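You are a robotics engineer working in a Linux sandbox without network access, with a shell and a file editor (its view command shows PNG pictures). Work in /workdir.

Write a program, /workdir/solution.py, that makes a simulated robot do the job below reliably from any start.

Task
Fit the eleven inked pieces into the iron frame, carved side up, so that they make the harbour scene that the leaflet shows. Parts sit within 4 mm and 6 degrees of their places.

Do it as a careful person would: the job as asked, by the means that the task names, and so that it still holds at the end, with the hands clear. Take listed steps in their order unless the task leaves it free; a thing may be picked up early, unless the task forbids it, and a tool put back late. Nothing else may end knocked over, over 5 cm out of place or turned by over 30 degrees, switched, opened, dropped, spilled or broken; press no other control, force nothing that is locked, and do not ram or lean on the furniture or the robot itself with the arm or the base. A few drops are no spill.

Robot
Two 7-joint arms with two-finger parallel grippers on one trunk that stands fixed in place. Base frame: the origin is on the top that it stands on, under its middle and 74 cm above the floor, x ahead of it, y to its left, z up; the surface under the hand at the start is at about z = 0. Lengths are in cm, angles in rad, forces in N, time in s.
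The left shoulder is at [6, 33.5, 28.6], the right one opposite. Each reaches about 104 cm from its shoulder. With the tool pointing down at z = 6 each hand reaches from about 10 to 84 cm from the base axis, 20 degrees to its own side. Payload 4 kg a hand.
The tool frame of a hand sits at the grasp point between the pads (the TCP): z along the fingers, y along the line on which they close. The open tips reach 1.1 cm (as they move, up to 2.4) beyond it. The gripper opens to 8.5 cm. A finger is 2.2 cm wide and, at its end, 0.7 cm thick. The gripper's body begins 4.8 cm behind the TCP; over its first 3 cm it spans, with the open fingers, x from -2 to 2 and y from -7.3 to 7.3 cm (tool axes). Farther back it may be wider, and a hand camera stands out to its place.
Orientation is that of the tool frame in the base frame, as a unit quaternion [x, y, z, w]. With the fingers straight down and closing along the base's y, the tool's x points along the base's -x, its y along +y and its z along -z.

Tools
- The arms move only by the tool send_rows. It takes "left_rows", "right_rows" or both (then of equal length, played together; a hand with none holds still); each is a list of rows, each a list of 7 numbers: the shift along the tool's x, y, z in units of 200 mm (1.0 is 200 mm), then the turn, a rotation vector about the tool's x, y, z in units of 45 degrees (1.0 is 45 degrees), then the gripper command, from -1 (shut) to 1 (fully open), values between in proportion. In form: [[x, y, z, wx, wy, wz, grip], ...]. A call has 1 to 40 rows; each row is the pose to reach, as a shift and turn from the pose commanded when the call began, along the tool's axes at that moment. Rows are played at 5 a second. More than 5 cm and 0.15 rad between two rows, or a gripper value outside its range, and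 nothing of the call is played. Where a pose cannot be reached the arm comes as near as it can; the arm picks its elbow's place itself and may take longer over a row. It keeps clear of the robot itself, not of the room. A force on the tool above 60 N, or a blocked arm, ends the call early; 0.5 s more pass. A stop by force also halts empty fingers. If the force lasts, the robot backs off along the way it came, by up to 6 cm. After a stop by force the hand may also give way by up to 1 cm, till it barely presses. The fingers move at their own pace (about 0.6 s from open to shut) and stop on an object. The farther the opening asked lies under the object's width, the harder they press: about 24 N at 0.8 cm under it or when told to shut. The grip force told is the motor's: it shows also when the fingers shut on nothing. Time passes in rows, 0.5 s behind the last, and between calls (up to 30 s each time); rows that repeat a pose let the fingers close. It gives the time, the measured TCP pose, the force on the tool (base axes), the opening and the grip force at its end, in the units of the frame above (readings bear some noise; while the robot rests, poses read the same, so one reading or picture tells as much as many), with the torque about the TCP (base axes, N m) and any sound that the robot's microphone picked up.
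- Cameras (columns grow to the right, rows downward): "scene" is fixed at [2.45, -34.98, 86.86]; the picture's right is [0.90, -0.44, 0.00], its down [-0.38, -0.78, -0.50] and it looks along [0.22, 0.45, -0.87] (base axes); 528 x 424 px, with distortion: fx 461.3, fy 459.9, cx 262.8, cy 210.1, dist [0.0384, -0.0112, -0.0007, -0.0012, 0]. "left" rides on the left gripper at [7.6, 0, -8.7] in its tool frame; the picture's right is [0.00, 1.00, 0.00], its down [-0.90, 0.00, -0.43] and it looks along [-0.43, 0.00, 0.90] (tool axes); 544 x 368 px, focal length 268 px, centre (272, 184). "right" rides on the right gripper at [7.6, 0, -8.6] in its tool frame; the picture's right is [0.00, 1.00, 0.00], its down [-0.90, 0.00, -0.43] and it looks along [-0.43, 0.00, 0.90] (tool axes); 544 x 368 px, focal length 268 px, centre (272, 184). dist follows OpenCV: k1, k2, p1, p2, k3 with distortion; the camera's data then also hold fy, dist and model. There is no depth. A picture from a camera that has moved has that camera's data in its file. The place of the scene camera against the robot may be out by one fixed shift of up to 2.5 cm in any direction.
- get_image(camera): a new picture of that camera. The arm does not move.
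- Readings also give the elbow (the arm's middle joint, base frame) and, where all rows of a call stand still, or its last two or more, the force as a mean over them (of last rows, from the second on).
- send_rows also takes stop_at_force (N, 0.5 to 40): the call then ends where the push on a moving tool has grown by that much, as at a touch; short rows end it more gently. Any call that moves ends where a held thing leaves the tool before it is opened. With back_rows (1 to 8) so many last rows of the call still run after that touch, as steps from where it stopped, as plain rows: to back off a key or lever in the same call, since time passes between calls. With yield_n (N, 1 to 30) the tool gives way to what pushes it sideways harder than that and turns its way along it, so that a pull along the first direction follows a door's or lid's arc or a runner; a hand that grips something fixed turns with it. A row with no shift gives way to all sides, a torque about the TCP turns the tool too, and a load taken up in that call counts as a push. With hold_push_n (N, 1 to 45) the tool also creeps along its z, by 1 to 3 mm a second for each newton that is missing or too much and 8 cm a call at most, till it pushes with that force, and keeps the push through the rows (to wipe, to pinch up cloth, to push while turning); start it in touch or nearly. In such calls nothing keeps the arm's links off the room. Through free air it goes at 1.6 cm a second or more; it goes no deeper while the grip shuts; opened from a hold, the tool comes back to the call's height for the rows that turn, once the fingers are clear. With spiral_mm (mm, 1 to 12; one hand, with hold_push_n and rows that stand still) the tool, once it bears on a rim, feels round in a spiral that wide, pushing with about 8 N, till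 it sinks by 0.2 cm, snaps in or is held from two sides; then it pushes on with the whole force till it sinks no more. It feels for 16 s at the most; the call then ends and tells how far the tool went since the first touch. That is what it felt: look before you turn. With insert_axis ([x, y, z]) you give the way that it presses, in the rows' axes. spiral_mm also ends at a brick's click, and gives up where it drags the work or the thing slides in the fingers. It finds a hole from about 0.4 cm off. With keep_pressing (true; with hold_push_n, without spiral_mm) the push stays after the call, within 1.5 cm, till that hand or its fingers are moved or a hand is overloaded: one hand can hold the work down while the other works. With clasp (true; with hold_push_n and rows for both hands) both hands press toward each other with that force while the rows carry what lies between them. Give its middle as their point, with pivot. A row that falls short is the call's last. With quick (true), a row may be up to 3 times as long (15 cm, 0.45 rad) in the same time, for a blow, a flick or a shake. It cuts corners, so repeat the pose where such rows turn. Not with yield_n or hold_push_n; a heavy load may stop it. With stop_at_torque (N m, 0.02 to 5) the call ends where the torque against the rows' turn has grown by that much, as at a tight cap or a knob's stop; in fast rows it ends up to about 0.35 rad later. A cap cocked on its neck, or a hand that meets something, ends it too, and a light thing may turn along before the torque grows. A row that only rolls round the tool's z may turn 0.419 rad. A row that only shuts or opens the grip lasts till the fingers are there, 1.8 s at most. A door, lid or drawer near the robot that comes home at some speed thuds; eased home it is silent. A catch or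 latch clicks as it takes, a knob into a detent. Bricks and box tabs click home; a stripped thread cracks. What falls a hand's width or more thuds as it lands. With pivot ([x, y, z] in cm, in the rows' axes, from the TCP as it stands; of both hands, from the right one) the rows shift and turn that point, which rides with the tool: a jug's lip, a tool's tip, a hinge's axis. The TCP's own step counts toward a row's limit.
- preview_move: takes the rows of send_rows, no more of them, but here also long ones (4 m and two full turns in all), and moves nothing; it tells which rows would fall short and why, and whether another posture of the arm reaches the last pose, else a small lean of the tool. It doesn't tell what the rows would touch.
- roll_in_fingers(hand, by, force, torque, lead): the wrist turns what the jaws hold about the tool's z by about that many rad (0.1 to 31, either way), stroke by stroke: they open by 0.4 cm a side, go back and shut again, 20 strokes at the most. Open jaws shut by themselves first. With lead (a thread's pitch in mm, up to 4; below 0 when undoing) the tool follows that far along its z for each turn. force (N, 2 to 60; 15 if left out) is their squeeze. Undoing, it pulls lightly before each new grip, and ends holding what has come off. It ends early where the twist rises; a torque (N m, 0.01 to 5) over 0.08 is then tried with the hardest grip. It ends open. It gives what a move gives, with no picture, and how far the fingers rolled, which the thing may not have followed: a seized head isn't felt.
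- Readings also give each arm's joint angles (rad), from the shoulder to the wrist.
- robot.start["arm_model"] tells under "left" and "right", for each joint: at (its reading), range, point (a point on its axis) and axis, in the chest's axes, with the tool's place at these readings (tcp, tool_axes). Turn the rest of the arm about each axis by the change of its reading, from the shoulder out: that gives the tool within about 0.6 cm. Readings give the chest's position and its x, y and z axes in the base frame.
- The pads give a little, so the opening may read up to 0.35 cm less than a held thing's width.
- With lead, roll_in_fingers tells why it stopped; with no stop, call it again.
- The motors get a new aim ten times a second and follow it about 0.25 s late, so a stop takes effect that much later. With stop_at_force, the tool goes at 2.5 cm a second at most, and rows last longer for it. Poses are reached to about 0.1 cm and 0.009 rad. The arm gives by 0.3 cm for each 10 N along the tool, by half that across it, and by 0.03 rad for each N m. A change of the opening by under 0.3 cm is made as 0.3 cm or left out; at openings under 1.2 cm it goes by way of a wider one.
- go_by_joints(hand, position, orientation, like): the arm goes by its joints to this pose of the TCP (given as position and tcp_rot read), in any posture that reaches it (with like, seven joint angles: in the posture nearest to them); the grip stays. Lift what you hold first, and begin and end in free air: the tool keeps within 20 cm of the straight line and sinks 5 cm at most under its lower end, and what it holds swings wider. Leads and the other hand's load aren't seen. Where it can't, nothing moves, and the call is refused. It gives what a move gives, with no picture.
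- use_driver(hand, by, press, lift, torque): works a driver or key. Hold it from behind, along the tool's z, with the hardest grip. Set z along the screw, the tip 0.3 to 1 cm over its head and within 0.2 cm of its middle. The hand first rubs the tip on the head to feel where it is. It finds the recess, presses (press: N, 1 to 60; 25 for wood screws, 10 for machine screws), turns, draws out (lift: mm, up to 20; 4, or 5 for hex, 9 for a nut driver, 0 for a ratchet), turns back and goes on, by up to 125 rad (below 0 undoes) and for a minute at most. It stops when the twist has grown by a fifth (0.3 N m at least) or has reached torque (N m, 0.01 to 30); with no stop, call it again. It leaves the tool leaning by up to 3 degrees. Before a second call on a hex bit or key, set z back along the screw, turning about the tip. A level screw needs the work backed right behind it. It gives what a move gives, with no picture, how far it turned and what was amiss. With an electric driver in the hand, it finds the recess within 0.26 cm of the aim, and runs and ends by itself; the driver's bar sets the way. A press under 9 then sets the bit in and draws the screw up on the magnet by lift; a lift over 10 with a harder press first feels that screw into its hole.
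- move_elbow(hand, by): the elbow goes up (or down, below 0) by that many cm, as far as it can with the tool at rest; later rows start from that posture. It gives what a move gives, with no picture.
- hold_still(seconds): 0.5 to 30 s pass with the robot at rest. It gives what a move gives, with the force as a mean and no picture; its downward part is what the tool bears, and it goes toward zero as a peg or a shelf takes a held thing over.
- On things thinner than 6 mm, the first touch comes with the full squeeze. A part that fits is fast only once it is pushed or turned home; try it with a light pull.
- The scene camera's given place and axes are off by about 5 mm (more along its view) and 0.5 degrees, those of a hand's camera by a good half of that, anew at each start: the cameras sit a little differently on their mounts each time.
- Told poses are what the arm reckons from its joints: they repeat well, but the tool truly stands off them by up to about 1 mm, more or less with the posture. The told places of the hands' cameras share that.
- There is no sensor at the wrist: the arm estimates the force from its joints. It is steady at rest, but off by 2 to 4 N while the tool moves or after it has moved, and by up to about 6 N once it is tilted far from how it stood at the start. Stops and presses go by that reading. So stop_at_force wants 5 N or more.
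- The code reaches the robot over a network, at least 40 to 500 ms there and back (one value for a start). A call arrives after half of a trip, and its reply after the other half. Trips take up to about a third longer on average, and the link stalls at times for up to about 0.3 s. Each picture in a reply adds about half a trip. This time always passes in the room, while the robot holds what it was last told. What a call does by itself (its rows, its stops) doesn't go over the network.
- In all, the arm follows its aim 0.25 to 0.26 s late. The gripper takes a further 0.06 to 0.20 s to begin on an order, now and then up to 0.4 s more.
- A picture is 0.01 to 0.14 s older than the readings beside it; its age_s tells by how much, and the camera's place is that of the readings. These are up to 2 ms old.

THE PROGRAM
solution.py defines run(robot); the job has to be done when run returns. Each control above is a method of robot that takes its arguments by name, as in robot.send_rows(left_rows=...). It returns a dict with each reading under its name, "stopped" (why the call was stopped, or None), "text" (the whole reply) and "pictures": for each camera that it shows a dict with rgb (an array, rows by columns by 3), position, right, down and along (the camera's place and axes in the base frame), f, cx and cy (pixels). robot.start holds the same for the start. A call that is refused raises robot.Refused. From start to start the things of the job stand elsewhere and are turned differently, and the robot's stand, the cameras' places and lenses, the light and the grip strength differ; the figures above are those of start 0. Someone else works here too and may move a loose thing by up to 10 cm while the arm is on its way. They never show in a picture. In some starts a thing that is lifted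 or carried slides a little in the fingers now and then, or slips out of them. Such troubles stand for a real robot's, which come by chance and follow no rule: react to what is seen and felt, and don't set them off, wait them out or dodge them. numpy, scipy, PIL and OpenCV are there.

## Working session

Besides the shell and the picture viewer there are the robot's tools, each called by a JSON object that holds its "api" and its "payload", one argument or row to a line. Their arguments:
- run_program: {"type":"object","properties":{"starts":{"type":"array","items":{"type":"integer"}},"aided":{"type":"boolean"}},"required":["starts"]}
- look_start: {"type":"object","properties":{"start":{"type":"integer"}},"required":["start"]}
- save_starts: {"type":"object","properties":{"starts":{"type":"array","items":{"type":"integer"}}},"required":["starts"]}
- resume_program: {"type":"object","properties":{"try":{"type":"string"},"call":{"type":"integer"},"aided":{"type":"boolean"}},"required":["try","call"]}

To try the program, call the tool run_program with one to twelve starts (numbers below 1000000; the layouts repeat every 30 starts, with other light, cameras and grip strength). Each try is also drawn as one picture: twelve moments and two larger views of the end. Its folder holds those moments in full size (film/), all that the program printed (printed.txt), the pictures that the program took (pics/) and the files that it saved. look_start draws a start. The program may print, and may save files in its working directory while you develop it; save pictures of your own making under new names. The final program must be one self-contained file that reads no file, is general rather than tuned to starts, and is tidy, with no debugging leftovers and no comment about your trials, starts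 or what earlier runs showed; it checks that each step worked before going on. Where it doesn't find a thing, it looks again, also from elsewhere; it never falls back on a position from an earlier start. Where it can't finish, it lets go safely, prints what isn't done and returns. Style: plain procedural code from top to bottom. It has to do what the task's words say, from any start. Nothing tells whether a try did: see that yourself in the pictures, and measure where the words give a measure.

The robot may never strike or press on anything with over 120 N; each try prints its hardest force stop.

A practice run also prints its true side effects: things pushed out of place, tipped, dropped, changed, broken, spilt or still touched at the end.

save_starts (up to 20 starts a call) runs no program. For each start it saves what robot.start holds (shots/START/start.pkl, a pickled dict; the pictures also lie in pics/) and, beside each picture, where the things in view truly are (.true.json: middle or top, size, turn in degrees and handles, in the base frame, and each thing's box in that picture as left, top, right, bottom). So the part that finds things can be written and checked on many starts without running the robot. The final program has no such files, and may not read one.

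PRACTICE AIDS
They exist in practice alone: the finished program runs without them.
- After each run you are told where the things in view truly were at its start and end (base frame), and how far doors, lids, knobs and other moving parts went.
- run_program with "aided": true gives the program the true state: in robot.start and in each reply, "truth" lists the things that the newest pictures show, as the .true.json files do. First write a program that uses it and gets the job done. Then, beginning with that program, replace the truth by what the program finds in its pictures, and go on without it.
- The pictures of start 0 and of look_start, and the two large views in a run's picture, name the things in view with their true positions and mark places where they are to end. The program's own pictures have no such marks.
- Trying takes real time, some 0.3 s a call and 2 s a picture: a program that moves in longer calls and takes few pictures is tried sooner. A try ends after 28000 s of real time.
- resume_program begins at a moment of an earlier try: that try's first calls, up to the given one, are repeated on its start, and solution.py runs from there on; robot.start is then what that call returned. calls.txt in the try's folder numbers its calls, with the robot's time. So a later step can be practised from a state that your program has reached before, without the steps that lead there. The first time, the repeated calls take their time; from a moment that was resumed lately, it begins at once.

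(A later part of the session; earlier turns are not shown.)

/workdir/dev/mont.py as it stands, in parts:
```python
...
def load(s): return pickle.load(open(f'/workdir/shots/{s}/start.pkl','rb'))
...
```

View /workdir/dev/a.png

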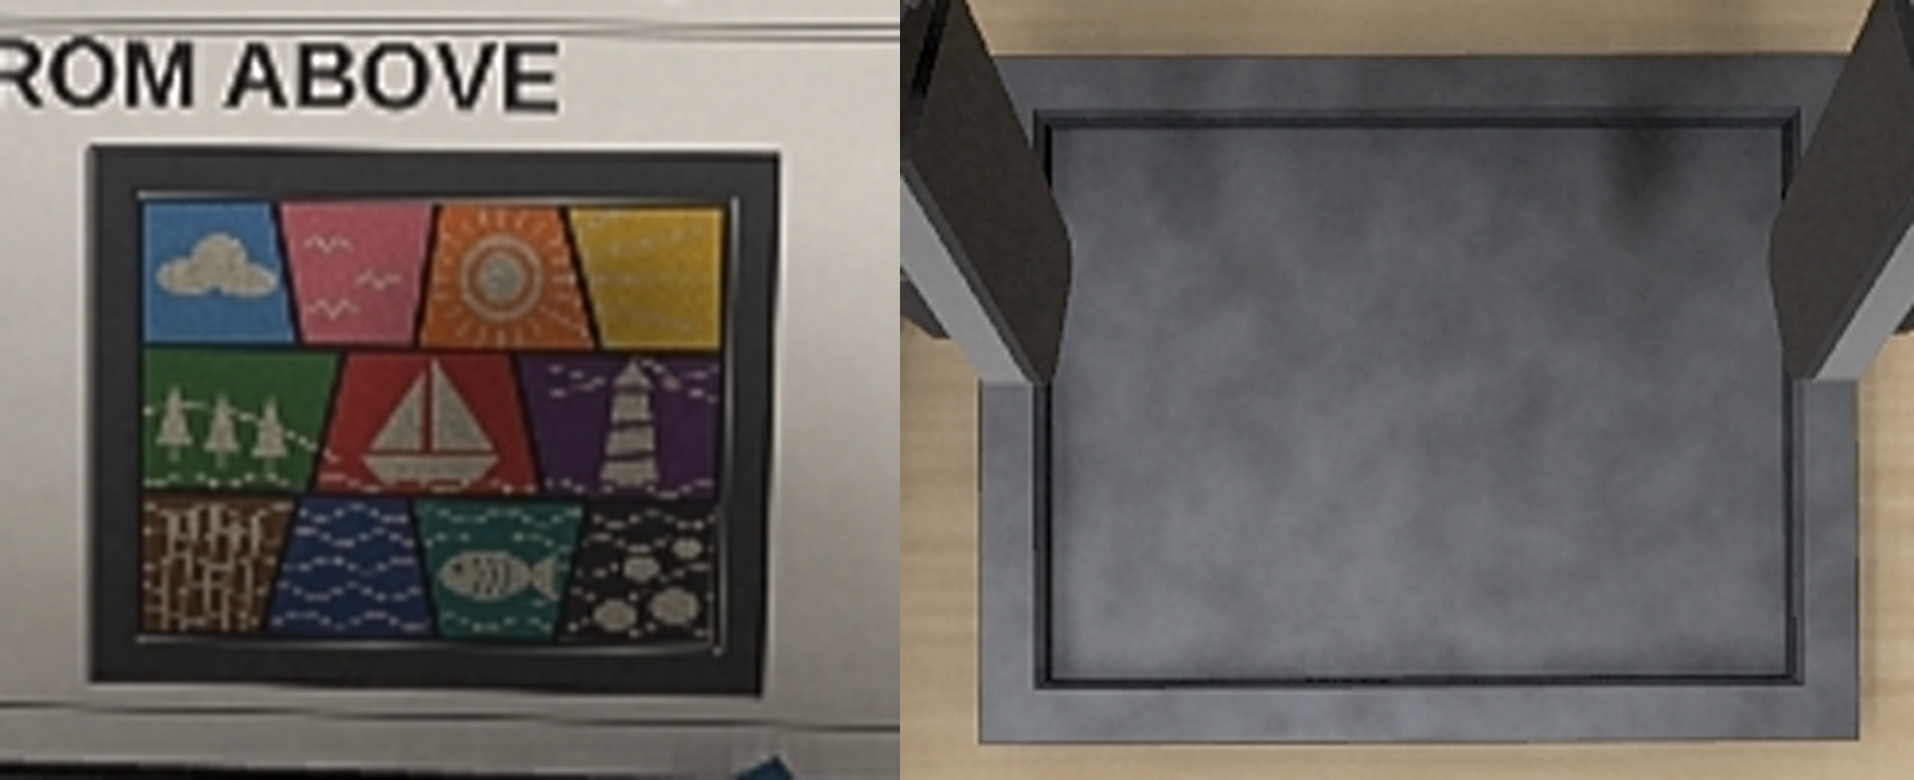

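View /workdir/runs/004_start0/film.png

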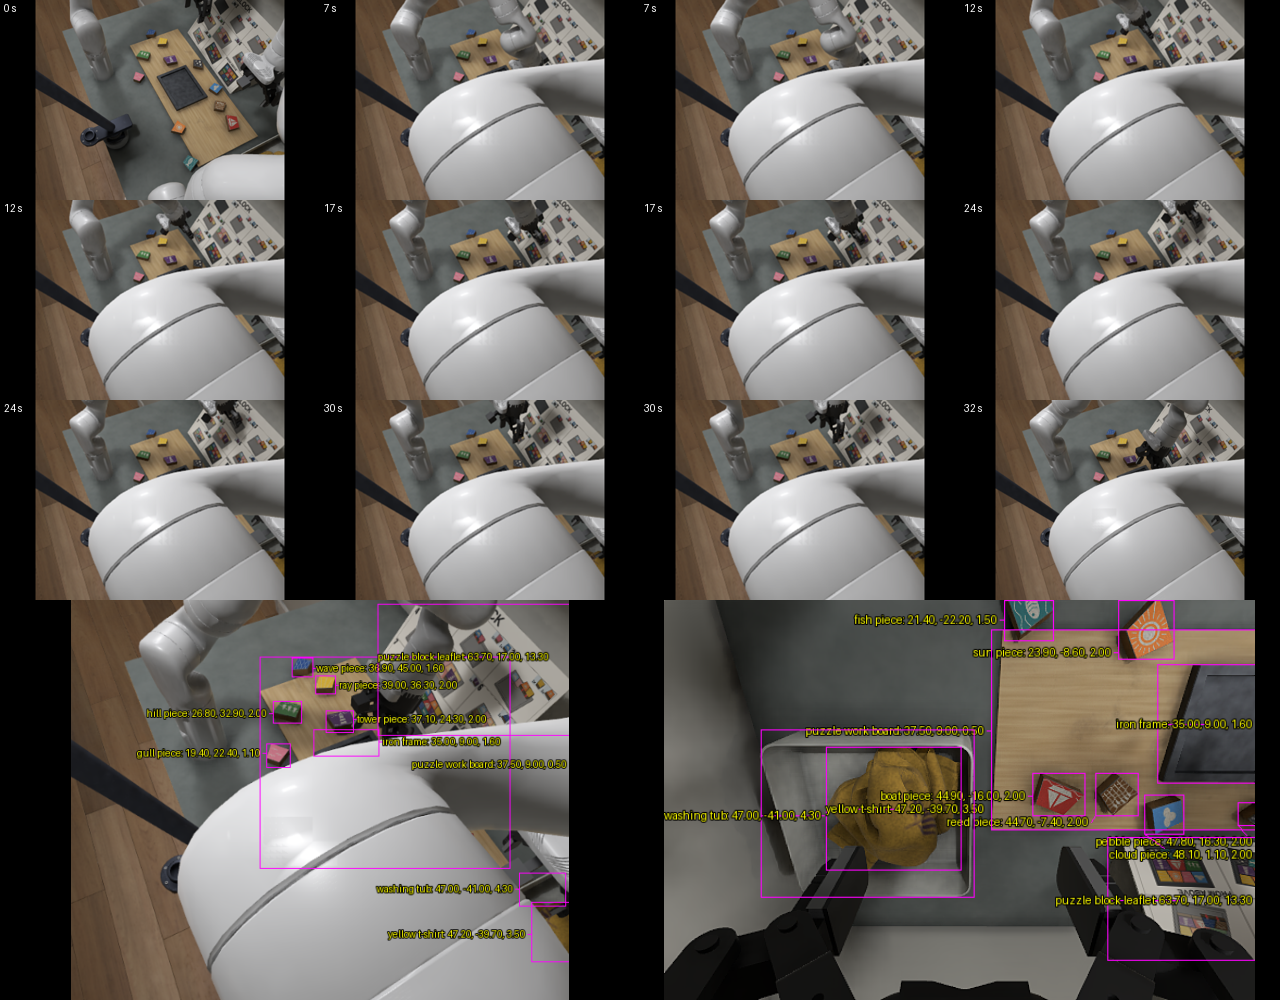

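```bash
cd /workdir; cat > dev/lib0.py <<'E'
import numpy as np, pickle, json
from scipy.spatial.transform import Rotation as Rot
DOWN=np.array([[-1.,0,0],[0,1,0],[0,0,-1]])
S={}
def Rz(a): return Rot.from_euler('z',a,degrees=True).as_matrix()
def Ry(a): return Rot.from_euler('y',a,degrees=True).as_matrix()
def pose(r,h): return np.array(r[h+'_position'],float),Rot.from_quat(r[h+'_tcp_rot']).as_matrix()
def T(yaw,tilt=0): return Rz(yaw)@Ry(tilt)@DOWN
def rows_to(h,p,yaw,tilt,step=3.5):
    p0,y0,t0=S[h]; p=np.array(p,float); R0=T(y0,t0)
    n=int(max(np.linalg.norm(p-p0)/step,np.hypot(yaw-y0,tilt-t0)/8))+1
    rows=[]
    for k in range(1,n+1):
        u=k/n
        rows.append((p0+(p-p0)*u,y0+(yaw-y0)*u,t0+(tilt-t0)*u))
    return rows
def move(robot,h,p,yaw,tilt=0,g=None,step=3.5,quiet=False,**kw):
    if g is not None: S[h+'g']=g
    path=rows_to(h,p,yaw,tilt,step)
    while path:
        part,path=path[:20],path[20:]
        p0,y0,t0=S[h]; R0=T(y0,t0)
        rows=[list(R0.T@(q-p0)/20)+list(Rot.from_matrix(R0.T@T(y,t)).as_rotvec()/(np.pi/4))+[S[h+'g']] for q,y,t in part]
        r=robot.send_rows(**{h+'_rows':rows},**kw)
        S[h]=part[-1]
    pm,Rm=pose(r,h)
    if not quiet: print(h,'cmd',np.round(p,2),yaw,tilt,'err',(pm-p).round(2),np.degrees(Rot.from_matrix(Rm@T(yaw,tilt).T).as_rotvec()).round(2),r['stopped'],r['t'],r[h+'_joint angles'],r[h+'_finger_gap'],r[h+'_contact_force'])
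    S['r']=r
    return r
SN=[]
def snap(robot,h,tag=''):
    r=robot.get_image(camera=h)
    SN.append(dict(tag=tag,hand=h,pic=r['pictures'][h],read={k:v for k,v in S['r'].items() if k not in('pictures','truth')},truth=r.get('truth')))
    return r
def init(robot):
    r=robot.start; S['r']=r
    for h in('left','right'): S[h]=(pose(r,h)[0],0,0); S[h+'g']=1
    return {t['name'].replace(' piece',''):t for t in r.get('truth',[])}
def done(): pickle.dump(SN,open('snaps.pkl','wb'))
def preview(robot,h,p,yaw,tilt=0):
    path=rows_to(h,p,yaw,tilt)
    p0,y0,t0=S[h]; R0=T(y0,t0)
    rows=[list(R0.T@(q-p0)/20)+list(Rot.from_matrix(R0.T@T(y,t)).as_rotvec()/(np.pi/4))+[S[h+'g']] for q,y,t in path]
    return robot.preview_move(**{h+'_rows':rows})
E
cat dev/lib0.py - > solution.py <<'E'
def run(robot):
    tr=init(robot)
    for h,other,park,names in [('left','right',[35,-35,32],['tower','ray','wave','hill','gull','pebble']),('right','left',[35,40,32],['cloud','reed','boat','sun','fish'])]:
        move(robot,other,park,S[other][1])
        yaws=[0,90,180,270]
        for n in names:
            c=np.array(tr[n]['centre'])
            move(robot,h,[c[0],c[1],14],S[h][1])
            for y in yaws:
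                p=c-T(y)[:,0]*3; p[2]=7.0 if n in('wave','fish') else 6.5
                move(robot,h,p,y); snap(robot,h,n)
            yaws=yaws[::-1]
            move(robot,h,[c[0],c[1],14],S[h][1])
        c=np.array([35,9,0.])
        move(robot,h,[35,9,16],S[h][1])
        for y in yaws:
            for z,t,o in[(13,0,2),(14,20,-2),(6,0,0)]:
                p=c-T(y)[:,0]*o; p[2]=z
                move(robot,h,p,y,t); snap(robot,h,'frame')
        move(robot,h,[35,9,25],S[h][1])
    for p,y in[([9,0,3.5],90),([9,0,3.5],180),([12,0,3.5],180),([35,9,25],400),([100,9,25],90)]:
        r=preview(robot,'right',p,y); print(p,y,{k:v for k,v in r.items() if k!='truth'})
    done()
E
```

```text
(no output)
```

{"api": "run_program", "payload": {
  "starts": [0],
  "aided": true
}}

```text
start 0: the program crashed; ended at 253 s after 168 calls; force stops 0; side effects: none; picture: runs/005_start0/film.png
truly, at the start (base frame, cm): iron frame middle [35.0, 9.0, 1.6], turned -90.0 degrees; reed piece middle [44.7, -7.4, 2.0], turned -38.0 degrees; wave piece middle [36.9, 45.0, 1.6], turned -136.0 degrees; fish piece middle [21.4, -22.2, 1.5], turned -156.0 degrees; pebble piece middle [47.8, 16.3, 2.0], turned 60.0 degrees; hill piece middle [26.8, 32.9, 2.0], turned 138.0 degrees; boat piece middle [44.9, -16.0, 2.0], turned -113.0 degrees; tower piece middle [37.1, 24.3, 2.0], turned -12.0 degrees; cloud piece middle [48.1, 1.1, 2.0], turned 22.0 degrees; gull piece middle [19.4, 22.4, 1.1], turned -49.0 degrees; sun piece middle [23.9, -8.6, 2.0], turned -146.0 degrees; ray piece middle [39.0, 36.3, 2.0], turned 50.0 degrees; puzzle block leaflet middle [63.7, 17.0, 13.3], turned -93.0 degrees; puzzle work board middle [37.5, 9.0, 0.5], turned -90.0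 degrees; yellow t-shirt middle [47.2, -39.7, 3.5], its own corners (two of the hem, then the upper outer ends) [[39.5, -40.4, 0.5], [46.7, -39.5, 0.6], [52.3, -49.8, 0.5], [41.8, -32.2, 0.5]], the middle of its top edge [55.8, -42.1, 0.9], 21% lying open; washing tub middle [47.0, -41.0, 4.3], turned -90.0 degrees
truly, at the end (base frame, cm): iron frame middle [35.0, 9.0, 1.6], turned -90.0 degrees; wave piece middle [36.9, 45.0, 1.6], turned -136.0 degrees; pebble piece middle [47.8, 16.3, 2.0], turned 60.0 degrees; hill piece middle [26.8, 32.9, 2.0], turned 138.0 degrees; tower piece middle [37.1, 24.3, 2.0], turned -12.0 degrees; cloud piece middle [48.1, 1.1, 2.0], turned 22.0 degrees; gull piece middle [19.4, 22.4, 1.1], turned -49.0 degrees; sun piece middle [23.9, -8.6, 2.0], turned -146.0 degrees; ray piece middle [39.0, 36.3, 2.0], turned 50.0 degrees; puzzle work board middle [37.5, 9.0, 0.5], turned -90.0 degrees
] None 231.7 [0.178, 0.96, -1.567, 1.868, 0.878, 1.063, 0.333] 8.53 [-0.9, 0.0, 0.6]
right cmd [35.  9.  6.] 180 0 err [-13.6   -2.24   5.31] [  0.29  -0.43 131.23] None 233.6 [0.471, 0.951, -1.288, 1.84, 1.005, 1.182, 0.183] 8.53 [0.6, 0.0, 0.9]
right cmd [35. 11. 13.] 90 0 err [-15.25  -5.56   5.26] [  0.2   -0.61 131.22] None 237.3 [0.531, 0.602, -1.054, 1.81, 0.595, 1.079, -1.084] 8.53 [-0.6, 0.2, 0.2]
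right cmd [35.  7. 14.] 90 20 err [-12.24   1.1    5.28] [ 2.0000e-02 -3.4000e-01  1.3131e+02] None 239.3 [0.621, 0.433, -0.929, 1.991, 0.867, 0.794, -1.34] 8.53 [0.0, -0.2, 1.3]
right cmd [35.  9.  6.] 90 0 err [-13.71  -2.25   5.27] [ -0.2   -0.61 131.22] None 241.2 [0.604, 0.733, -0.937, 1.847, 0.733, 0.942, -1.157] 8.53 [-0.9, 1.1, 1.3]
right cmd [37.  9. 13.] 0 0 err [-17.01  -0.78   5.34] [  0.    -0.29 130.97] None 244.9 [0.827, 0.503, -0.602, 1.724, 0.328, 1.012, -2.403] 8.53 [-0.4, 0.7, 1.0]
right cmd [33.  9. 14.] 0 20 err [-10.33  -3.81   5.28] [ -0.14  -0.84 131.15] None 246.9 [1.056, 0.559, -0.473, 1.623, 0.515, 1.304, -2.56] 8.53 [-0.1, 2.6, 1.8]
right cmd [35.  9.  6.] 0 0 err [-13.71  -2.21   5.32] [  0.14  -0.29 131.23] None 248.9 [0.815, 0.597, -0.564, 1.85, 0.424, 0.813, -2.449] 8.53 [-1.3, 1.0, 1.2]
right cmd [35  9 25] 0.0 0 err [-13.77  -2.35   5.35] [  0.14  -0.43 131.07] None 251.7 [0.717, 0.36, -0.686, 1.517, 0.23, 1.34, -2.276] 8.53 [-0.8, 0.0, -0.4]
[9, 0, 3.5] 90 {'stopped': None, 'text': 'every row is in reach', 'every row is in reach': '', 'pictures': {}}
[9, 0, 3.5] 180 {'stopped': None, 'text': 'every row is in reach', 'every row is in reach': '', 'pictures': {}}
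[12, 0, 3.5] 180 {'stopped': None, 'text': 'every row is in reach', 'every row is in reach': '', 'pictures': {}}
Traceback (most recent call last):
  File "solution.py", line 66, in run
    r=preview(robot,'right',p,y); print(p,y,{k:v for k,v in r.items() if k!='truth'})
  File "solution.py", line 44, in preview
    return robot.preview_move(**{h+'_rows':rows})
           ~~~~~~~~~~~~~~~~~~^^^^^^^^^^^^^^^^^^^^
Refused: the rows must be a list of 1 to 40 entries
```

```bash
cd /workdir; cut -c1-200 runs/005_start0/printed.txt | awk '{print}' | grep -n "" | sed -n '1,12p;28,85p'
```

```text
1:right cmd [ 35 -35  32] 0 0 err [ 0.01 -0.06 -0.04] [0.11 0.   0.  ] None 3.5 [-1.602, 0.145, -1.651, 1.826, 0.147, 1.33, 3.056] 8.53 [-0.2, 0.5, -0.1]
2:left cmd [37.1 24.3 14. ] 0 0 err [-0.06 -0.04 -0.03] [-0.11  0.    0.  ] None 5.5 [-0.117, 0.332, -0.482, 2.138, 0.23, 0.719, 2.627] 8.53 [0.3, 0.0, 0.4]
3:left cmd [40.1 24.3  6.5] 0 0 err [-0.02 -0.06 -0.09] [ 0.    0.11 -0.11] None 6.9 [-0.024, 0.552, -0.368, 2.135, 0.387, 0.522, 2.51] 8.53 [0.0, -0.2, 0.4]
4:left cmd [37.1 27.3  6.5] 90 0 err [ 0.    0.   -0.05] [-0.16  0.    0.16] None 10.7 [0.215, 0.466, 0.052, 2.26, -0.066, 0.417, 1.461] 8.53 [-0.1, 1.0, 0.7]
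5:left cmd [34.1 24.3  6.5] 180 0 err [ 0.   -0.02  0.01] [0.   0.23 0.11] None 14.4 [0.689, 0.469, 0.517, 2.339, -0.545, 0.45, 0.278] 8.53 [-0.2, 0.8, 0.4]
6:left cmd [37.1 21.3  6.5] 270 0 err [-0.05 -0.03  0.01] [-0.   -0.16  0.08] None 18.1 [1.047, 0.656, 0.977, 2.236, -0.888, 0.71, -1.005] 8.53 [-0.3, -0.1, -0.6]
7:left cmd [37.1 24.3 14. ] 270.0 0 err [-0.04  0.03  0.02] [-0.24 -0.24  0.  ] None 20.0 [1.145, 0.482, 1.196, 2.182, -0.607, 0.864, -1.141] 8.53 [0.2, 0.1, 0.5]
8:left cmd [39.  36.3 14. ] 270.0 0 err [-0.03  0.   -0.05] [-0.24 -0.08  0.  ] None 21.6 [0.73, 0.485, 1.143, 2.154, -0.595, 0.867, -0.792] 8.53 [0.5, -0.4, 0.2]
9:left cmd [39.  33.3  6.5] 270 0 err [ 0.    0.   -0.02] [0. 0. 0.] None 23.1 [0.644, 0.63, 0.92, 2.239, -0.85, 0.674, -0.672] 8.53 [0.6, -0.1, 0.6]
10:left cmd [36.  36.3  6.5] 180 0 err [ 0.01 -0.02  0.02] [ 0.11  0.11 -0.11] None 26.8 [0.26, 0.473, 0.487, 2.314, -0.504, 0.454, 0.644] 8.53 [0.9, -0.1, -0.8]
11:left cmd [39.  39.3  6.5] 90 0 err [ 0.05 -0.04 -0.01] [ 0.08 -0.24 -0.08] None 30.5 [-0.162, 0.489, 0.037, 2.203, -0.037, 0.449, 1.799] 8.53 [-0.7, -1.5, -0.1]
12:left cmd [42.  36.3  6.5] 0 0 err [ 0.03  0.02 -0.03] [ 0.11 -0.23 -0.11] None 34.2 [-0.415, 0.574, -0.438, 2.107, 0.461, 0.548, 2.786] 8.53 [0.3, 0.0, -0.5]
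28:left cmd [19.4 25.4  6.5] 90 0 err [10.7  19.19  1.1 ] [  -1.92    0.85 -142.61] None 76.1 [-1.278, 0.801, -1.264, 2.346, 1.082, 0.895, -2.983] 8.53 [-0.8, 0.3, 0.3]
29:left cmd [16.4 22.4  6.5] 180 0 err [14.35 26.41  1.15] [  -1.66    0.45 -142.54] None 80.0 [-0.396, 0.414, 0.211, 2.304, -0.164, 0.459, -3.054] 8.53 [0.2, -0.5, 0.5]
30:left cmd [19.4 19.4  6.5] 270 0 err [ 7.08 29.93  1.2 ] [  -1.7     1.07 -142.61] None 84.1 [0.199, 1.492, 2.061, 2.423, -1.121, 1.801, -3.063] 8.53 [-0.1, 0.2, 0.0]
31:left cmd [19.4 22.4 14. ] 270.0 0 err [ 9.08 24.54  1.17] [  -1.81    1.17 -142.45] None 86.0 [0.218, 1.494, 2.372, 2.3, -0.895, 2.049, -3.068] 8.53 [0.3, 0.5, -0.8]
32:left cmd [47.8 16.3 14. ] 270.0 0 err [-24.42  28.27   1.3 ] [  -1.49    0.85 -142.46] None 87.2 [0.281, 1.332, 2.384, 2.445, -0.754, 1.826, -2.979] 8.53 [0.7, -0.2, 0.2]
33:left cmd [47.8 13.3  6.5] 270 0 err [-25.62  32.66   4.39] [  -2.02    0.74 -142.45] None 88.5 [0.188, 1.401, 2.271, 2.529, -0.871, 1.777, -2.878] 8.53 [-0.3, -0.5, 0.1]
34:left cmd [44.8 16.3  6.5] 180 0 err [-18.38  29.06   4.26] [  -2.11    0.75 -142.54] None 92.2 [0.431, 1.196, 1.99, 2.445, -0.991, 1.52, -1.71] 8.53 [0.1, 0.2, 0.8]
35:left cmd [47.8 19.3  6.5] 90 0 err [-21.97  21.92   4.22] [  -2.02    0.75 -142.71] None 95.9 [0.682, 0.895, 1.824, 2.513, -0.932, 1.162, -0.442] 8.53 [1.2, 0.3, 1.3]
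36:left cmd [50.8 16.3  6.5] 0 0 err [-28.63  25.48   4.48] [  -2.34    0.88 -134.96] None 104.2 [-1.536, 0.634, -1.513, 2.529, 0.902, 0.85, -1.47] 8.53 [-0.9, 0.5, 0.2]
37:left cmd [47.8 16.3 14. ] 0.0 0 err [-23.26  27.6    4.42] [  -2.34    0.73 -134.91] None 106.1 [-1.754, 0.637, -1.798, 2.304, 0.681, 1.147, -1.229] 8.53 [0.4, -0.7, -0.7]
38:left cmd [35  9 16] 0.0 0 err [-6.54 49.17  4.21] [  -2.63    0.44 -135.06] None 108.0 [-1.761, 0.822, -1.614, 1.951, 0.836, 1.381, -0.906] 8.53 [0.0, -0.1, -0.1]
39:left cmd [37.  9. 13.] 0 0 err [-10.03  47.72   4.3 ] [  -2.48    0.73 -134.95] None 109.2 [-1.777, 0.826, -1.587, 2.065, 0.874, 1.288, -0.962] 8.53 [1.0, -0.9, 0.0]
40:left cmd [33.  9. 14.] 0 20 err [-3.16 50.52  4.24] [  -2.01    0.73 -135.24] None 111.1 [-1.925, 0.74, -1.681, 2.258, 1.162, 1.007, -1.154] 8.53 [1.6, 0.2, -0.3]
41:left cmd [35.  9.  6.] 0 0 err [-6.8  49.14  4.21] [  -2.48    0.88 -135.06] None 113.0 [-1.667, 0.942, -1.401, 2.11, 1.059, 1.173, -1.056] 8.53 [0.0, -1.3, -0.5]
42:left cmd [35. 11. 13.] 90 0 err [-5.15 45.77  4.26] [  -2.17    0.72 -134.91] None 116.8 [-1.609, 0.548, -1.192, 2.012, 0.614, 1.035, -2.248] 8.53 [0.9, -0.4, 0.2]
43:left cmd [35.  7. 14.] 90 20 err [-7.95 52.52  4.38] [  -2.27    0.75 -134.83] None 118.7 [-1.321, 0.501, -1.023, 2.007, 0.798, 1.22, -2.463] 8.53 [1.1, -1.1, -0.7]
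44:left cmd [35.  9.  6.] 90 0 err [-6.79 49.08  4.28] [  -2.59    0.93 -135.16] None 120.6 [-1.55, 0.672, -1.052, 2.112, 0.81, 0.878, -2.356] 8.53 [0.2, 0.0, -0.2]
45:left cmd [33.  9. 13.] 180 0 err [-3.16 50.5   4.3 ] [  -2.48    0.58 -135.06] None 124.5 [-0.707, 0.304, 0.145, 1.979, -0.028, 0.888, -3.061] 8.53 [0.0, -1.1, -0.2]
46:left cmd [37.  9. 14.] 180 20 err [-9.98 47.73  4.34] [  -1.86    0.93 -135.11] None 126.4 [-0.627, 0.445, 0.269, 1.799, -0.059, 1.276, -3.009] 8.53 [-0.1, -0.6, -0.2]
47:left cmd [35.  9.  6.] 180 0 err [-6.83 49.22  4.34] [  -2.48    0.73 -134.95] None 128.4 [-0.426, 0.436, 0.534, 2.149, -0.316, 0.66, -2.751] 8.53 [-1.0, -1.2, 1.6]
48:left cmd [35.  7. 13.] 270 0 err [-8.1  52.51  4.01] [  -2.21    0.95 -139.06] None 132.3 [-0.115, 1.442, 2.234, 2.07, -1.07, 2.04, -3.065] 8.53 [0.7, 0.9, 0.5]
49:left cmd [35. 11. 14.] 270 20 err [-6.92 46.91  3.44] [  -6.59   12.84 -138.9 ] None 134.0 [-0.147, 1.321, 2.103, 2.051, -1.044, 2.053, -3.061] 8.53 [0.0, 0.3, 0.0]
50:left cmd [35.  9.  6.] 270 0 err [-9.63 51.45  3.96] [  -5.9    13.06 -139.24] None 136.0 [-0.094, 1.735, 2.295, 2.21, -1.236, 2.049, -3.058] 8.53 [0.0, -0.9, -0.5]
51:left cmd [35  9 25] 270.0 0 err [-8.82 50.76 -9.83] [  -5.79   12.96 -139.25] None 137.7 [-0.073, 1.609, 2.361, 2.138, -1.11, 2.047, -3.06] 8.53 [0.7, -0.2, 0.3]
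52:left cmd [35 40 32] 270.0 0 err [ -8.74  19.48 -16.85] [  -5.9    12.85 -139.26] None 138.7 [-0.066, 1.609, 2.363, 2.14, -1.107, 2.049, -3.063] 8.53 [-0.3, -0.7, -0.3]
53:right cmd [48.1  1.1 14. ] 0.0 0 err [-0.07  0.05 -0.07] [-0.11  0.11  0.  ] None 142.3 [0.25, 0.866, -0.845, 1.377, 0.66, 1.192, 1.981] 8.53 [0.1, 1.2, 0.9]
54:right cmd [51.1  1.1  6.5] 0 0 err [ 0.04  0.05 -0.08] [0.   0.11 0.  ] None 143.7 [0.262, 1.0, -0.778, 1.351, 0.731, 1.086, 1.993] 8.53 [1.0, 0.4, 0.2]
55:right cmd [48.1  4.1  6.5] 90 0 err [ 0.23 -0.2  -0.01] [ 0.    0.16 -6.08] None 147.9 [0.176, 1.524, -1.745, 1.36, 1.557, 1.751, 3.063] 8.53 [-1.0, 0.9, -0.1]
56:right cmd [45.1  1.1  6.5] 180 0 err [3.22 2.8  0.01] [ -0.13   0.   -96.08] None 149.4 [0.176, 1.522, -1.744, 1.36, 1.557, 1.751, 3.063] 8.53 [-1.0, 1.0, 0.0]
57:right cmd [48.1 -1.9  6.5] 270 0 err [0.22 5.8  0.01] [1.2000e-01 1.2000e-01 1.7392e+02] None 150.9 [0.176, 1.522, -1.744, 1.36, 1.557, 1.751, 3.063] 8.53 [-1.0, 1.0, -0.1]
58:right cmd [48.1  1.1 14. ] 270.0 0 err [-0.06 -0.21 -0.03] [-1.2000e-01 -1.2000e-01  1.7384e+02] None 152.9 [0.124, 1.417, -1.829, 1.384, 1.463, 1.85, 3.061] 8.53 [0.3, 0.9, -0.1]
59:right cmd [44.7 -7.4 14. ] 270.0 0 err [ 3.67  8.99 -0.03] [1.2000e-01 1.2000e-01 1.7392e+02] None 154.2 [0.183, 1.518, -1.997, 1.354, 1.611, 1.998, 3.065] 8.53 [-0.8, 0.5, 0.2]
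60:right cmd [ 44.7 -10.4   6.5] 270 0 err [ 3.87 13.73  2.35] [  0.25   0.25 173.35] None 155.6 [0.173, 1.501, -1.785, 1.349, 1.546, 1.799, 3.063] 8.53 [-0.1, 1.0, -0.8]
61:right cmd [41.7 -7.4  6.5] 180 0 err [9.51 7.39 2.34] [  0.     0.35 173.23] None 159.3 [0.084, 1.426, -1.665, 1.349, 1.449, 1.698, 1.576] 8.53 [-0.6, 0.2, 0.5]
62:right cmd [44.7 -4.4  6.5] 90 0 err [3.15 1.8  2.36] [  0.25  -0.   173.19] None 163.2 [0.005, 1.354, -1.59, 1.524, 1.353, 1.6, -0.082] 8.53 [0.2, 0.6, 0.0]
63:right cmd [47.7 -7.4  6.5] 0 0 err [-2.43  8.12  2.43] [1.7000e-01 0.0000e+00 1.7323e+02] None 166.9 [0.089, 1.241, -1.435, 1.524, 1.23, 1.457, -1.688] 8.53 [0.4, -0.6, 1.8]
64:right cmd [44.7 -7.4 14. ] 0.0 0 err [3.54 7.79 2.46] [ 1.7000e-01 -1.7000e-01  1.7335e+02] None 168.8 [0.087, 1.155, -1.497, 1.354, 1.148, 1.592, -1.548] 8.53 [-0.6, 0.5, 0.8]
65:right cmd [ 44.9 -16.   14. ] 0.0 0 err [ 4.14 24.95  2.27] [  0.35   0.35 173.23] None 170.3 [0.323, 1.197, -1.435, 1.063, 1.176, 1.642, -1.491] 8.53 [-0.3, -0.3, 1.2]
66:right cmd [ 47.9 -16.    6.5] 0 0 err [-1.77 25.28  2.35] [0.0000e+00 1.7000e-01 1.7335e+02] None 171.7 [0.304, 1.278, -1.395, 1.248, 1.236, 1.504, -1.632] 8.53 [-0.9, -0.5, 1.0]
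67:right cmd [ 44.9 -13.    6.5] 90 0 err [ 3.82 18.91  2.38] [  0.     0.   173.35] None 175.4 [0.215, 1.351, -1.532, 1.274, 1.351, 1.597, -0.033] 8.53 [-0.2, 0.6, 0.0]
68:right cmd [ 41.9 -16.    6.5] 180 0 err [10.15 24.58  2.34] [-1.7000e-01  5.2000e-01  1.7312e+02] None 179.3 [0.302, 1.414, -1.606, 1.059, 1.452, 1.684, 1.651] 8.53 [0.3, 1.0, 1.0]
69:right cmd [ 44.9 -19.    6.5] 270 0 err [ 4.69 30.64  2.33] [3.600e-01 1.200e-01 1.675e+02] None 183.1 [0.387, 1.515, -1.824, 1.044, 1.648, 1.819, 3.065] 8.53 [0.2, 0.8, 1.2]
70:right cmd [ 44.9 -16.   14. ] 270.0 0 err [ 4.02 24.7   2.4 ] [-1.2000e-01 -1.2000e-01  1.6741e+02] None 185.1 [0.321, 1.342, -1.745, 1.086, 1.445, 1.827, 3.049] 8.53 [-0.6, 0.9, -0.7]
71:right cmd [23.9 -8.6 14. ] 270.0 0 err [25.97 16.69  2.3 ] [ -0.    -0.24 166.93] None 186.7 [0.346, 1.454, -1.977, 1.075, 1.663, 1.983, 3.058] 8.53 [-0.8, 0.7, 0.2]
72:right cmd [ 23.9 -11.6   6.5] 270 0 err [26.43 21.05  5.55] [  0.     0.24 166.35] None 187.9 [0.337, 1.442, -1.784, 1.065, 1.559, 1.82, 3.06] 8.53 [-0.7, -0.3, 0.6]
73:right cmd [20.9 -8.6  6.5] 180 0 err [31.69 14.4   5.58] [  0.17   0.17 166.33] None 191.7 [0.241, 1.384, -1.672, 1.101, 1.447, 1.744, 1.541] 8.53 [-0.4, 0.2, -0.5]
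74:right cmd [23.9 -5.6  6.5] 90 0 err [25.02  9.2   5.53] [  0.47  -0.   166.19] None 195.3 [0.164, 1.321, -1.595, 1.299, 1.332, 1.66, -0.147] 8.53 [-0.5, 0.9, -0.9]
75:right cmd [26.9 -8.6  6.5] 0 0 err [19.78 15.88  5.55] [  0.33   0.   166.1 ] None 199.1 [0.255, 1.234, -1.433, 1.264, 1.204, 1.546, -1.731] 8.53 [-0.9, -0.4, 0.9]
76:right cmd [23.9 -8.6 14. ] 0.0 0 err [25.74 15.1   5.58] [  0.34  -0.17 166.33] None 201.0 [0.267, 1.152, -1.477, 1.075, 1.152, 1.686, -1.587] 8.53 [-0.3, 1.2, 0.1]
77:right cmd [ 21.4 -22.2  14. ] 0.0 0 err [33.17 39.89  5.45] [  0.34  -0.17 166.45] None 203.0 [0.799, 1.281, -1.271, 0.04, 1.257, 1.848, -1.079] 8.53 [-0.6, 0.3, 0.4]
78:right cmd [ 24.4 -22.2   7. ] 0 0 err [27.2  40.5   5.47] [  0.    -0.17 166.33] None 204.7 [0.611, 1.299, -1.286, 0.583, 1.185, 1.644, -1.408] 8.53 [0.1, 1.0, 0.7]
79:right cmd [ 21.4 -19.2   7. ] 90 0 err [32.48 33.95  5.56] [1.2000e-01 1.2000e-01 1.6651e+02] None 208.4 [0.513, 1.321, -1.419, 0.663, 1.299, 1.677, 0.164] 8.53 [-0.5, 1.2, 0.6]
80:right cmd [ 18.4 -22.2   7. ] 180 0 err [39.06 39.11  5.52] [  0.17  -0.   166.33] None 212.2 [0.712, 1.37, -1.381, 0.161, 1.349, 1.74, 2.03] 8.53 [-0.2, 0.5, 1.1]
81:right cmd [ 21.4 -25.2   7. ] 270 0 err [34.6  44.25  5.4 ] [ 1.0000e-01 -5.1000e-01  1.3111e+02] None 216.0 [0.812, 1.386, -1.557, 0.019, 1.55, 1.751, 3.026] 8.53 [-0.6, 0.1, -0.1]
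82:right cmd [ 21.4 -22.2  14. ] 270.0 0 err [32.4  39.18  5.52] [ -0.    -0.61 131.11] None 217.9 [0.672, 1.281, -1.583, 0.339, 1.484, 1.841, 2.834] 8.53 [-0.1, 1.2, 1.0]
83:right cmd [35  9 16] 270.0 0 err [-13.69  -2.31   5.27] [-1.0000e-01 -5.1000e-01  1.3096e+02] None 221.0 [0.429, 1.047, -1.7, 1.698, 1.04, 1.616, 1.682] 8.53 [-0.5, 1.3, 1.0]
84:right cmd [35.  7. 13.] 270 0 err [-12.17   1.06   5.27] [  0.2   -0.2  131.11] None 222.2 [0.44, 1.1, -1.644, 1.684, 1.096, 1.581, 1.714] 8.53 [-1.1, -0.2, 0.8]
85:right cmd [35. 11. 14.] 270 20 err [-15.2   -5.58   5.36] [  0.36  -0.68 131.16] None 224.2 [0.48, 1.194, -1.651, 1.489, 0.864, 1.758, 1.808] 8.53 [-0.8, 1.8, -0.9]
```

```bash
cd /workdir; cut -c1-200 runs/005_start0/printed.txt | sed -n '13,27p' | cut -c1-170; cat > dev/kin.py <<'E'
import numpy as np
from scipy.spatial.transform import Rotation as Rot
def rot(v):
    a=np.linalg.norm(v)
    if a<1e-12: return np.eye(3)
    k=np.array([[0,-v[2],v[1]],[v[2],0,-v[0]],[-v[1],v[0],0]])/a
    return np.eye(3)+np.sin(a)*k+(1-np.cos(a))*k@k
def fk(m,q):
    R=np.eye(3); t=np.array(m['chest'],float); pts=[];axs=[]
    for i in range(7):
        p=np.array(m['point'][i]); a=np.array(m['axis'][i]); a=a/np.linalg.norm(a)
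        pts.append(R@p+t); axs.append(R@a)
        Ri=rot(a*(q[i]-m['at'][i]))
        t=t+R@(p-Ri@p); R=R@Ri
    return R@np.array(m['tcp'])+t, R@np.array(m['tool_axes']).T, np.array(pts), np.array(axs)
def ik(m,p,R,q0,swing=0.0):
    q=np.array(q0,float); lo,hi=np.array(m['range']).T
    for it in range(100):
        pc,Rc,pts,axs=fk(m,q)
        e=np.r_[(p-pc)/30,Rot.from_matrix(R@Rc.T).as_rotvec(),swing-q[2]]
        if np.abs(e).max()<1e-4: return q
        J=np.vstack([np.cross(axs,pc-pts).T/30,axs.T,np.eye(7)[2]])
        d=np.linalg.solve(J.T@J+1e-4*np.eye(7),J.T@e)
        q+=d*min(1,0.4/np.abs(d).max())
    return None
E
python3 - <<'E'
import sys; sys.path.insert(0,'dev')
from kin import *; from mont import load
np.set_printoptions(precision=3,suppress=True,linewidth=150)
d=load(0)
DOWN=np.diag([-1.,1,-1])
for h in ['left','right']:
    m=dict(d['arm_model'][h],chest=d['chest position'])
    print(h,fk(m,np.zeros(7))[2],fk(m,np.zeros(7))[3],fk(m,np.zeros(7))[0])
    q=np.array(d[h+'_joint angles'])
    s=1 if h=='left' else -1
    for p in [(35,9,4),(35,-9,4),(50,45,4),(20,22,4),(10,23,4),(7,17,4),(8,6,4),(10,-4,4),(12,-20,4),(45,-30,4),(20,36,4),(20,36,15),(35,9,35)]:
        r=ik(m,np.array(p,float),rot(np.array([0,0,s*np.pi*0.9]))@DOWN,[0,.5,0,1.8,0,.8,0])
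        print(p,r)
E
```

```text
left cmd [39.  36.3 14. ] 0.0 0 err [ 0.01 -0.04 -0.01] [0. 0. 0.] None 36.1 [-0.63, 0.391, -0.679, 2.107, 0.356, 0.756, 2.866] 8.53 [0.2, 0.6, -0.3]
left cmd [36.9 45.  14. ] 0.0 0 err [-0.01 -0.03 -0.05] [-0.11  0.11  0.  ] None 37.7 [-1.089, 0.49, -0.963, 2.1, 0.55, 0.829, 2.932] 8.53 [-0.1, 0.4, -0.6]
left cmd [39.9 45.   7. ] 0 0 err [ 0.07 -0.04  0.  ] [-0.11  0.34  0.  ] None 39.1 [-0.916, 0.686, -0.826, 2.091, 0.787, 0.716, 2.71] 8.53 [0.1, 0.8, 1.0]
left cmd [36.9 48.   7. ] 90 0 err [ 0.04 -0.05  0.02] [-0.24  0.08  0.16] None 42.9 [-0.766, 0.532, -0.417, 2.154, 0.41, 0.532, 1.611] 8.53 [-0.2, 1.1, -0.4]
left cmd [33.9 45.   7. ] 180 0 err [ 0.05 -0.05 -0.06] [-0.23 -0.11  0.  ] None 46.8 [-0.394, 0.436, 0.021, 2.293, -0.031, 0.412, 0.443] 8.53 [0.9, 0.6, 0.4]
left cmd [36.9 42.   7. ] 270 0 err [ 0.06  0.01 -0.01] [-0.24  0.08  0.  ] None 50.7 [0.072, 0.487, 0.478, 2.246, -0.468, 0.504, -0.796] 8.53 [0.3, 0.4, 0.1]
left cmd [36.9 45.  14. ] 270.0 0 err [-0.03  0.   -0.01] [-0.16  0.   -0.16] None 52.6 [0.11, 0.335, 0.616, 2.142, -0.29, 0.745, -0.873] 8.53 [0.0, -0.2, -0.3]
left cmd [26.8 32.9 14. ] 270.0 0 err [ 0.    0.01 -0.04] [-0.08 -0.08 -0.16] None 54.6 [0.538, 0.054, 0.574, 2.48, -0.051, 0.614, -1.492] 8.53 [-0.4, 0.7, 0.8]
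left cmd [26.8 29.9  6.5] 270 0 err [0.15 0.32 0.91] [-0.16  0.32  0.  ] None 61.3 [-0.761, 0.747, -1.319, 2.532, 1.159, 0.796, -3.06] 8.53 [0.9, 0.3, 0.7]
left cmd [23.8 32.9  6.5] 180 0 err [ 3.   -2.33  0.97] [ 0.37  0.62 78.8 ] None 63.1 [-0.803, 0.927, -1.504, 2.531, 1.196, 1.019, -2.971] 8.53 [-0.6, 0.5, -0.5]
left cmd [26.8 35.9  6.5] 90 0 err [-0.19 -4.77  1.08] [  1.56  -0.   153.75] None 65.0 [-0.824, 0.918, -1.503, 2.531, 1.183, 1.018, -2.679] 8.53 [1.1, -0.6, 0.4]
left cmd [29.8 32.9  6.5] 0 0 err [-3.39 -0.61  1.21] [  -1.81    0.6  -142.65] None 67.2 [-0.887, 0.913, -1.506, 2.529, 1.166, 1.014, -2.145] 8.53 [0.1, -0.1, 0.4]
left cmd [26.8 32.9 14. ] 0.0 0 err [2.19 1.22 1.16] [  -1.81    0.45 -142.65] None 69.1 [-1.108, 0.859, -1.766, 2.337, 0.888, 1.223, -1.822] 8.53 [-0.2, 0.0, -0.7]
left cmd [19.4 22.4 14. ] 0.0 0 err [ 9.05 24.58  1.12] [  -1.96    0.45 -142.65] None 70.9 [-1.497, 1.052, -1.824, 2.25, 0.995, 1.445, -1.428] 8.53 [0.5, -0.8, 0.4]
left cmd [22.4 22.4  6.5] 0 0 err [ 3.5  22.69  1.23] [  -1.96    0.75 -142.65] None 72.3 [-1.421, 1.136, -1.649, 2.449, 1.204, 1.304, -1.641] 8.53 [-1.1, 0.7, 0.7]
left [[  6.     33.     15.74 ]
 [  5.997  33.541  28.57 ]
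 [  6.002  34.177  49.613]
 [  6.     33.536  70.648]
 [  5.994  32.903  91.49 ]
 [  5.998  32.884 102.087]
 [  5.999  32.863 118.827]] [[ 0.  0. -1.]
 [-0.  1.  0.]
 [ 0. -0.  1.]
 [-0.  1.  0.]
 [-0. -0.  1.]
 [-0.  1.  0.]
 [-0. -0.  1.]] [  5.996  32.859 133.037]
(35, 9, 4) [ 0.688  0.603  0.     2.085 -0.     0.453 -0.374]
(35, -9, 4) [ 0.964  0.79  -0.     1.614 -0.     0.738 -0.65 ]
(50, 45, 4) [-0.269  0.708  0.     1.814 -0.     0.62   0.583]
(20, 22, 4) [ 0.658  0.454 -0.     2.708 -0.004 -0.021 -0.34 ]
(10, 23, 4) [ 1.178  0.565  0.     2.96  -0.    -0.384 -0.863]
(7, 17, 4) [ 1.5    0.46   0.     2.766 -0.    -0.084 -1.186]
(8, 6, 4) [ 1.492  0.496 -0.     2.419 -0.     0.227 -1.178]
(10, -4, 4) [ 1.46   0.598  0.     2.099 -0.     0.444 -1.145]
(12, -20, 4) [ 1.456  0.827  0.     1.523 -0.     0.791 -1.141]
(45, -30, 4) None
(20, 36, 4) [-0.221  0.474  0.     2.824 -0.    -0.156  0.535]
(20, 36, 15) [-0.221 -0.133  0.     2.589  0.     0.686  0.535]
(35, 9, 35) [ 0.688  0.155 -0.     1.55  -0.     1.437 -0.374]
right [[  6.    -33.     15.74 ]
 [  6.005 -33.536  28.57 ]
 [  6.001 -34.179  49.607]
 [  6.    -33.534  70.649]
 [  5.998 -32.899  91.49 ]
 [  5.996 -32.882 102.085]
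 [  5.991 -32.864 118.835]] [[ 0.  0.  1.]
 [-0.  1.  0.]
 [ 0.  0. -1.]
 [-0.  1.  0.]
 [ 0.  0. -1.]
 [-0.  1. -0.]
 [ 0.  0. -1.]] [  5.983 -32.862 133.035]
(35, 9, 4) [ 0.964  0.789 -0.     1.614  0.     0.738 -0.65 ]
(35, -9, 4) [ 0.688  0.603  0.     2.086  0.     0.453 -0.373]
(50, 45, 4) None
(20, 22, 4) [ 1.319  0.888  0.     1.38   0.     0.874 -1.005]
(10, 23, 4) [ 1.497  0.877 -0.     1.407  0.     0.858 -1.183]
(7, 17, 4) [ 1.548  0.773 -0.     1.654  0.     0.715 -1.234]
(8, 6, 4) [ 1.516  0.621 -0.     2.039  0.     0.482 -1.202]
(10, -4, 4) [ 1.429  0.515  0.     2.352  0.     0.275 -1.115]
(12, -20, 4) [ 1.129  0.475  0.     2.824  0.    -0.158 -0.815]
(45, -30, 4) [0.073 0.621 0.    2.037 0.    0.483 0.241]
(20, 36, 4) [ 1.369  1.241  0.     0.564  0.     1.337 -1.055]
(20, 36, 15) [ 1.369  1.186  0.     0.336  0.     1.62  -1.055]
(35, 9, 35) [ 0.964  0.484  0.     1.082  0.     1.575 -0.65 ]
```

```bash
cd /workdir; cat > dev/lib1.py <<'E'
import pickle, json
np.set_printoptions(precision=3,suppress=True,linewidth=170)
DOWN=np.diag([-1.,1,-1])
S={}
def Rz(a): return Rot.from_euler('z',a,degrees=True).as_matrix()
def Ry(a): return Rot.from_euler('y',a,degrees=True).as_matrix()
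def pose(h): r=S['r']; return np.array(r[h+'_position'],float),Rot.from_quat(r[h+'_tcp_rot']).as_matrix()
def T(yaw,tilt=0): return Rz(yaw)@Ry(tilt)@DOWN
def report(h,p,R,tag):
    r=S['r']; pm,Rm=pose(h)
    print(tag,h,np.round(p,2),'err',(pm-p).round(2),np.degrees(Rot.from_matrix(Rm@R.T).as_rotvec()).round(2),r['stopped'],r['t'],r[h+'_joint angles'],r[h+'_finger_gap'],r[h+'_contact_force'])
def solve(h,p,R):
    m=S[h+'m']; lo,hi=np.array(m['range']).T
    az=np.arctan2(p[1]-m['point'][1][1],p[0]-6)*(-1 if h=='left' else 1)
    for sw in(0,.3,-.3,.6,-.6):
        q=ik(m,p,R,[az,.5,sw,1.8,0,.8,0],sw)
        if q is None: continue
        q=(q+np.pi)%(2*np.pi)-np.pi
        if (q>lo+.04).all() and (q<hi-.04).all(): return q
def joints(robot,h,p,R,quiet=False):
    p=np.array(p,float); q=solve(h,p,R)
    if q is None: print('no ik',h,p); return None
    try: S['r']=robot.go_by_joints(hand=h,position=list(p),orientation=list(Rot.from_matrix(R).as_quat()),like=list(q))
    except robot.Refused as e: print('refused',h,p,q,e); return None
    if not quiet: report(h,p,R,'J'); print('    want',q)
    return S['r']
def line(robot,h,p,R,g=None,step=3.0,hold=0,quiet=False,**kw):
    if g is not None: S[h+'g']=g
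    p=np.array(p,float); p0,R0=pose(h)
    d=R0.T@(p-p0); w=Rot.from_matrix(R0.T@R).as_rotvec()
    n=int(max(np.linalg.norm(d)/step,np.linalg.norm(w)/0.12))+1
    rows=[list(d*k/n/20)+list(w*k/n/(np.pi/4))+[S[h+'g']] for k in range(1,n+1)]
    rows+=[rows[-1]]*hold
    S['r']=robot.send_rows(**{h+'_rows':rows},**kw)
    if not quiet: report(h,p,R,'L')
    return S['r']
SN=[]
def snap(robot,h,tag=''):
    r=robot.get_image(camera=h)
    SN.append(dict(tag=tag,hand=h,pic=r['pictures'][h],read={k:v for k,v in S['r'].items() if k not in('pictures','truth')},truth=r.get('truth')))
    return r
def init(robot):
    r=robot.start; S['r']=r
    for h in('left','right'): S[h+'m']=dict(r['arm_model'][h],chest=r['chest position']); S[h+'g']=1
    return {t['name'].replace(' piece',''):t for t in r.get('truth',[])}
def done(): pickle.dump(SN,open('snaps.pkl','wb'))
E
cat dev/kin.py dev/lib1.py - > solution.py <<'E'
def run(robot):
    tr=init(robot)
    try: go(robot,tr)
    finally: done()
def go(robot,tr):
    for h,other,park,names in [('left','right',[35,-38,28],['tower','ray','wave','pebble']),('right','left',[35,52,28],['cloud','reed','boat','sun','gull','hill'])]:
        joints(robot,other,park,T(180))
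        yaws=[0,90,180,270]
        for n in names:
            c=np.array(tr[n]['centre'])
            joints(robot,h,[c[0],c[1],14],T(yaws[0]+45),quiet=True)
            for y in yaws:
                p=c-T(y+45)[:,0]*3; p[2]=7.0 if n in('wave','fish') else 6.5
                if joints(robot,h,p+[0,0,4],T(y+45),quiet=n!='tower'):
                    line(robot,h,p,T(y+45),quiet=n!='tower'); snap(robot,h,n)
                    line(robot,h,p+[0,0,4],T(y+45),quiet=True)
            yaws=yaws[::-1]
        if h=='right':
            joints(robot,'left',[38,20,20],T(180))
        c=np.array([35,9,0.])
        if h=='right':
            joints(robot,'left',park,T(180))
        joints(robot,h,[35,9,16],T(180))
        for y in yaws:
            for z,t,o in[(13,0,2),(14,20,-2),(8,0,0)]:
                p=c-T(y)[:,0]*o; p[2]=z
                if joints(robot,h,p,T(y,t),quiet=True): snap(robot,h,'frame')
        R=T(90)
        joints(robot,h,[35,-8 if h=='right' else 28,15],R)
        if h=='left':
          for g in(1,0.3,-0.03,-1):
            line(robot,h,[45,30,6],R,g=g,hold=3)
            line(robot,h,[45,30,0.5],R,step=0.2,stop_at_force=5); print(S['r']['text'].split('\n')[:3])
            line(robot,h,pose(h)[0],R,hold=2)
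            line(robot,h,[45,30,6],R); snap(robot,h,'fingers')
          for d in [(0.05,0,0),(0.1,0,0),(0,0,0),(0,0.05,0),(0,-.05,0),(0,0,.05),(0,0,-.1)]:
            line(robot,h,np.array([45,30,6])+d,R,hold=1)
          line(robot,h,[45,30,15],R,g=1)
    joints(robot,'right',[35,-38,28],T(180))
    c=np.array(tr['fish']['centre'])
    for y in yaws:
        p=c-T(y+45)[:,0]*3; p[2]=7.5
        if joints(robot,'left',p+[0,0,4],T(y+45)):
            line(robot,'left',p,T(y+45)); snap(robot,'left','fish'); line(robot,'left',p+[0,0,4],T(y+45),quiet=True)
E
```

```text
(no output)
```

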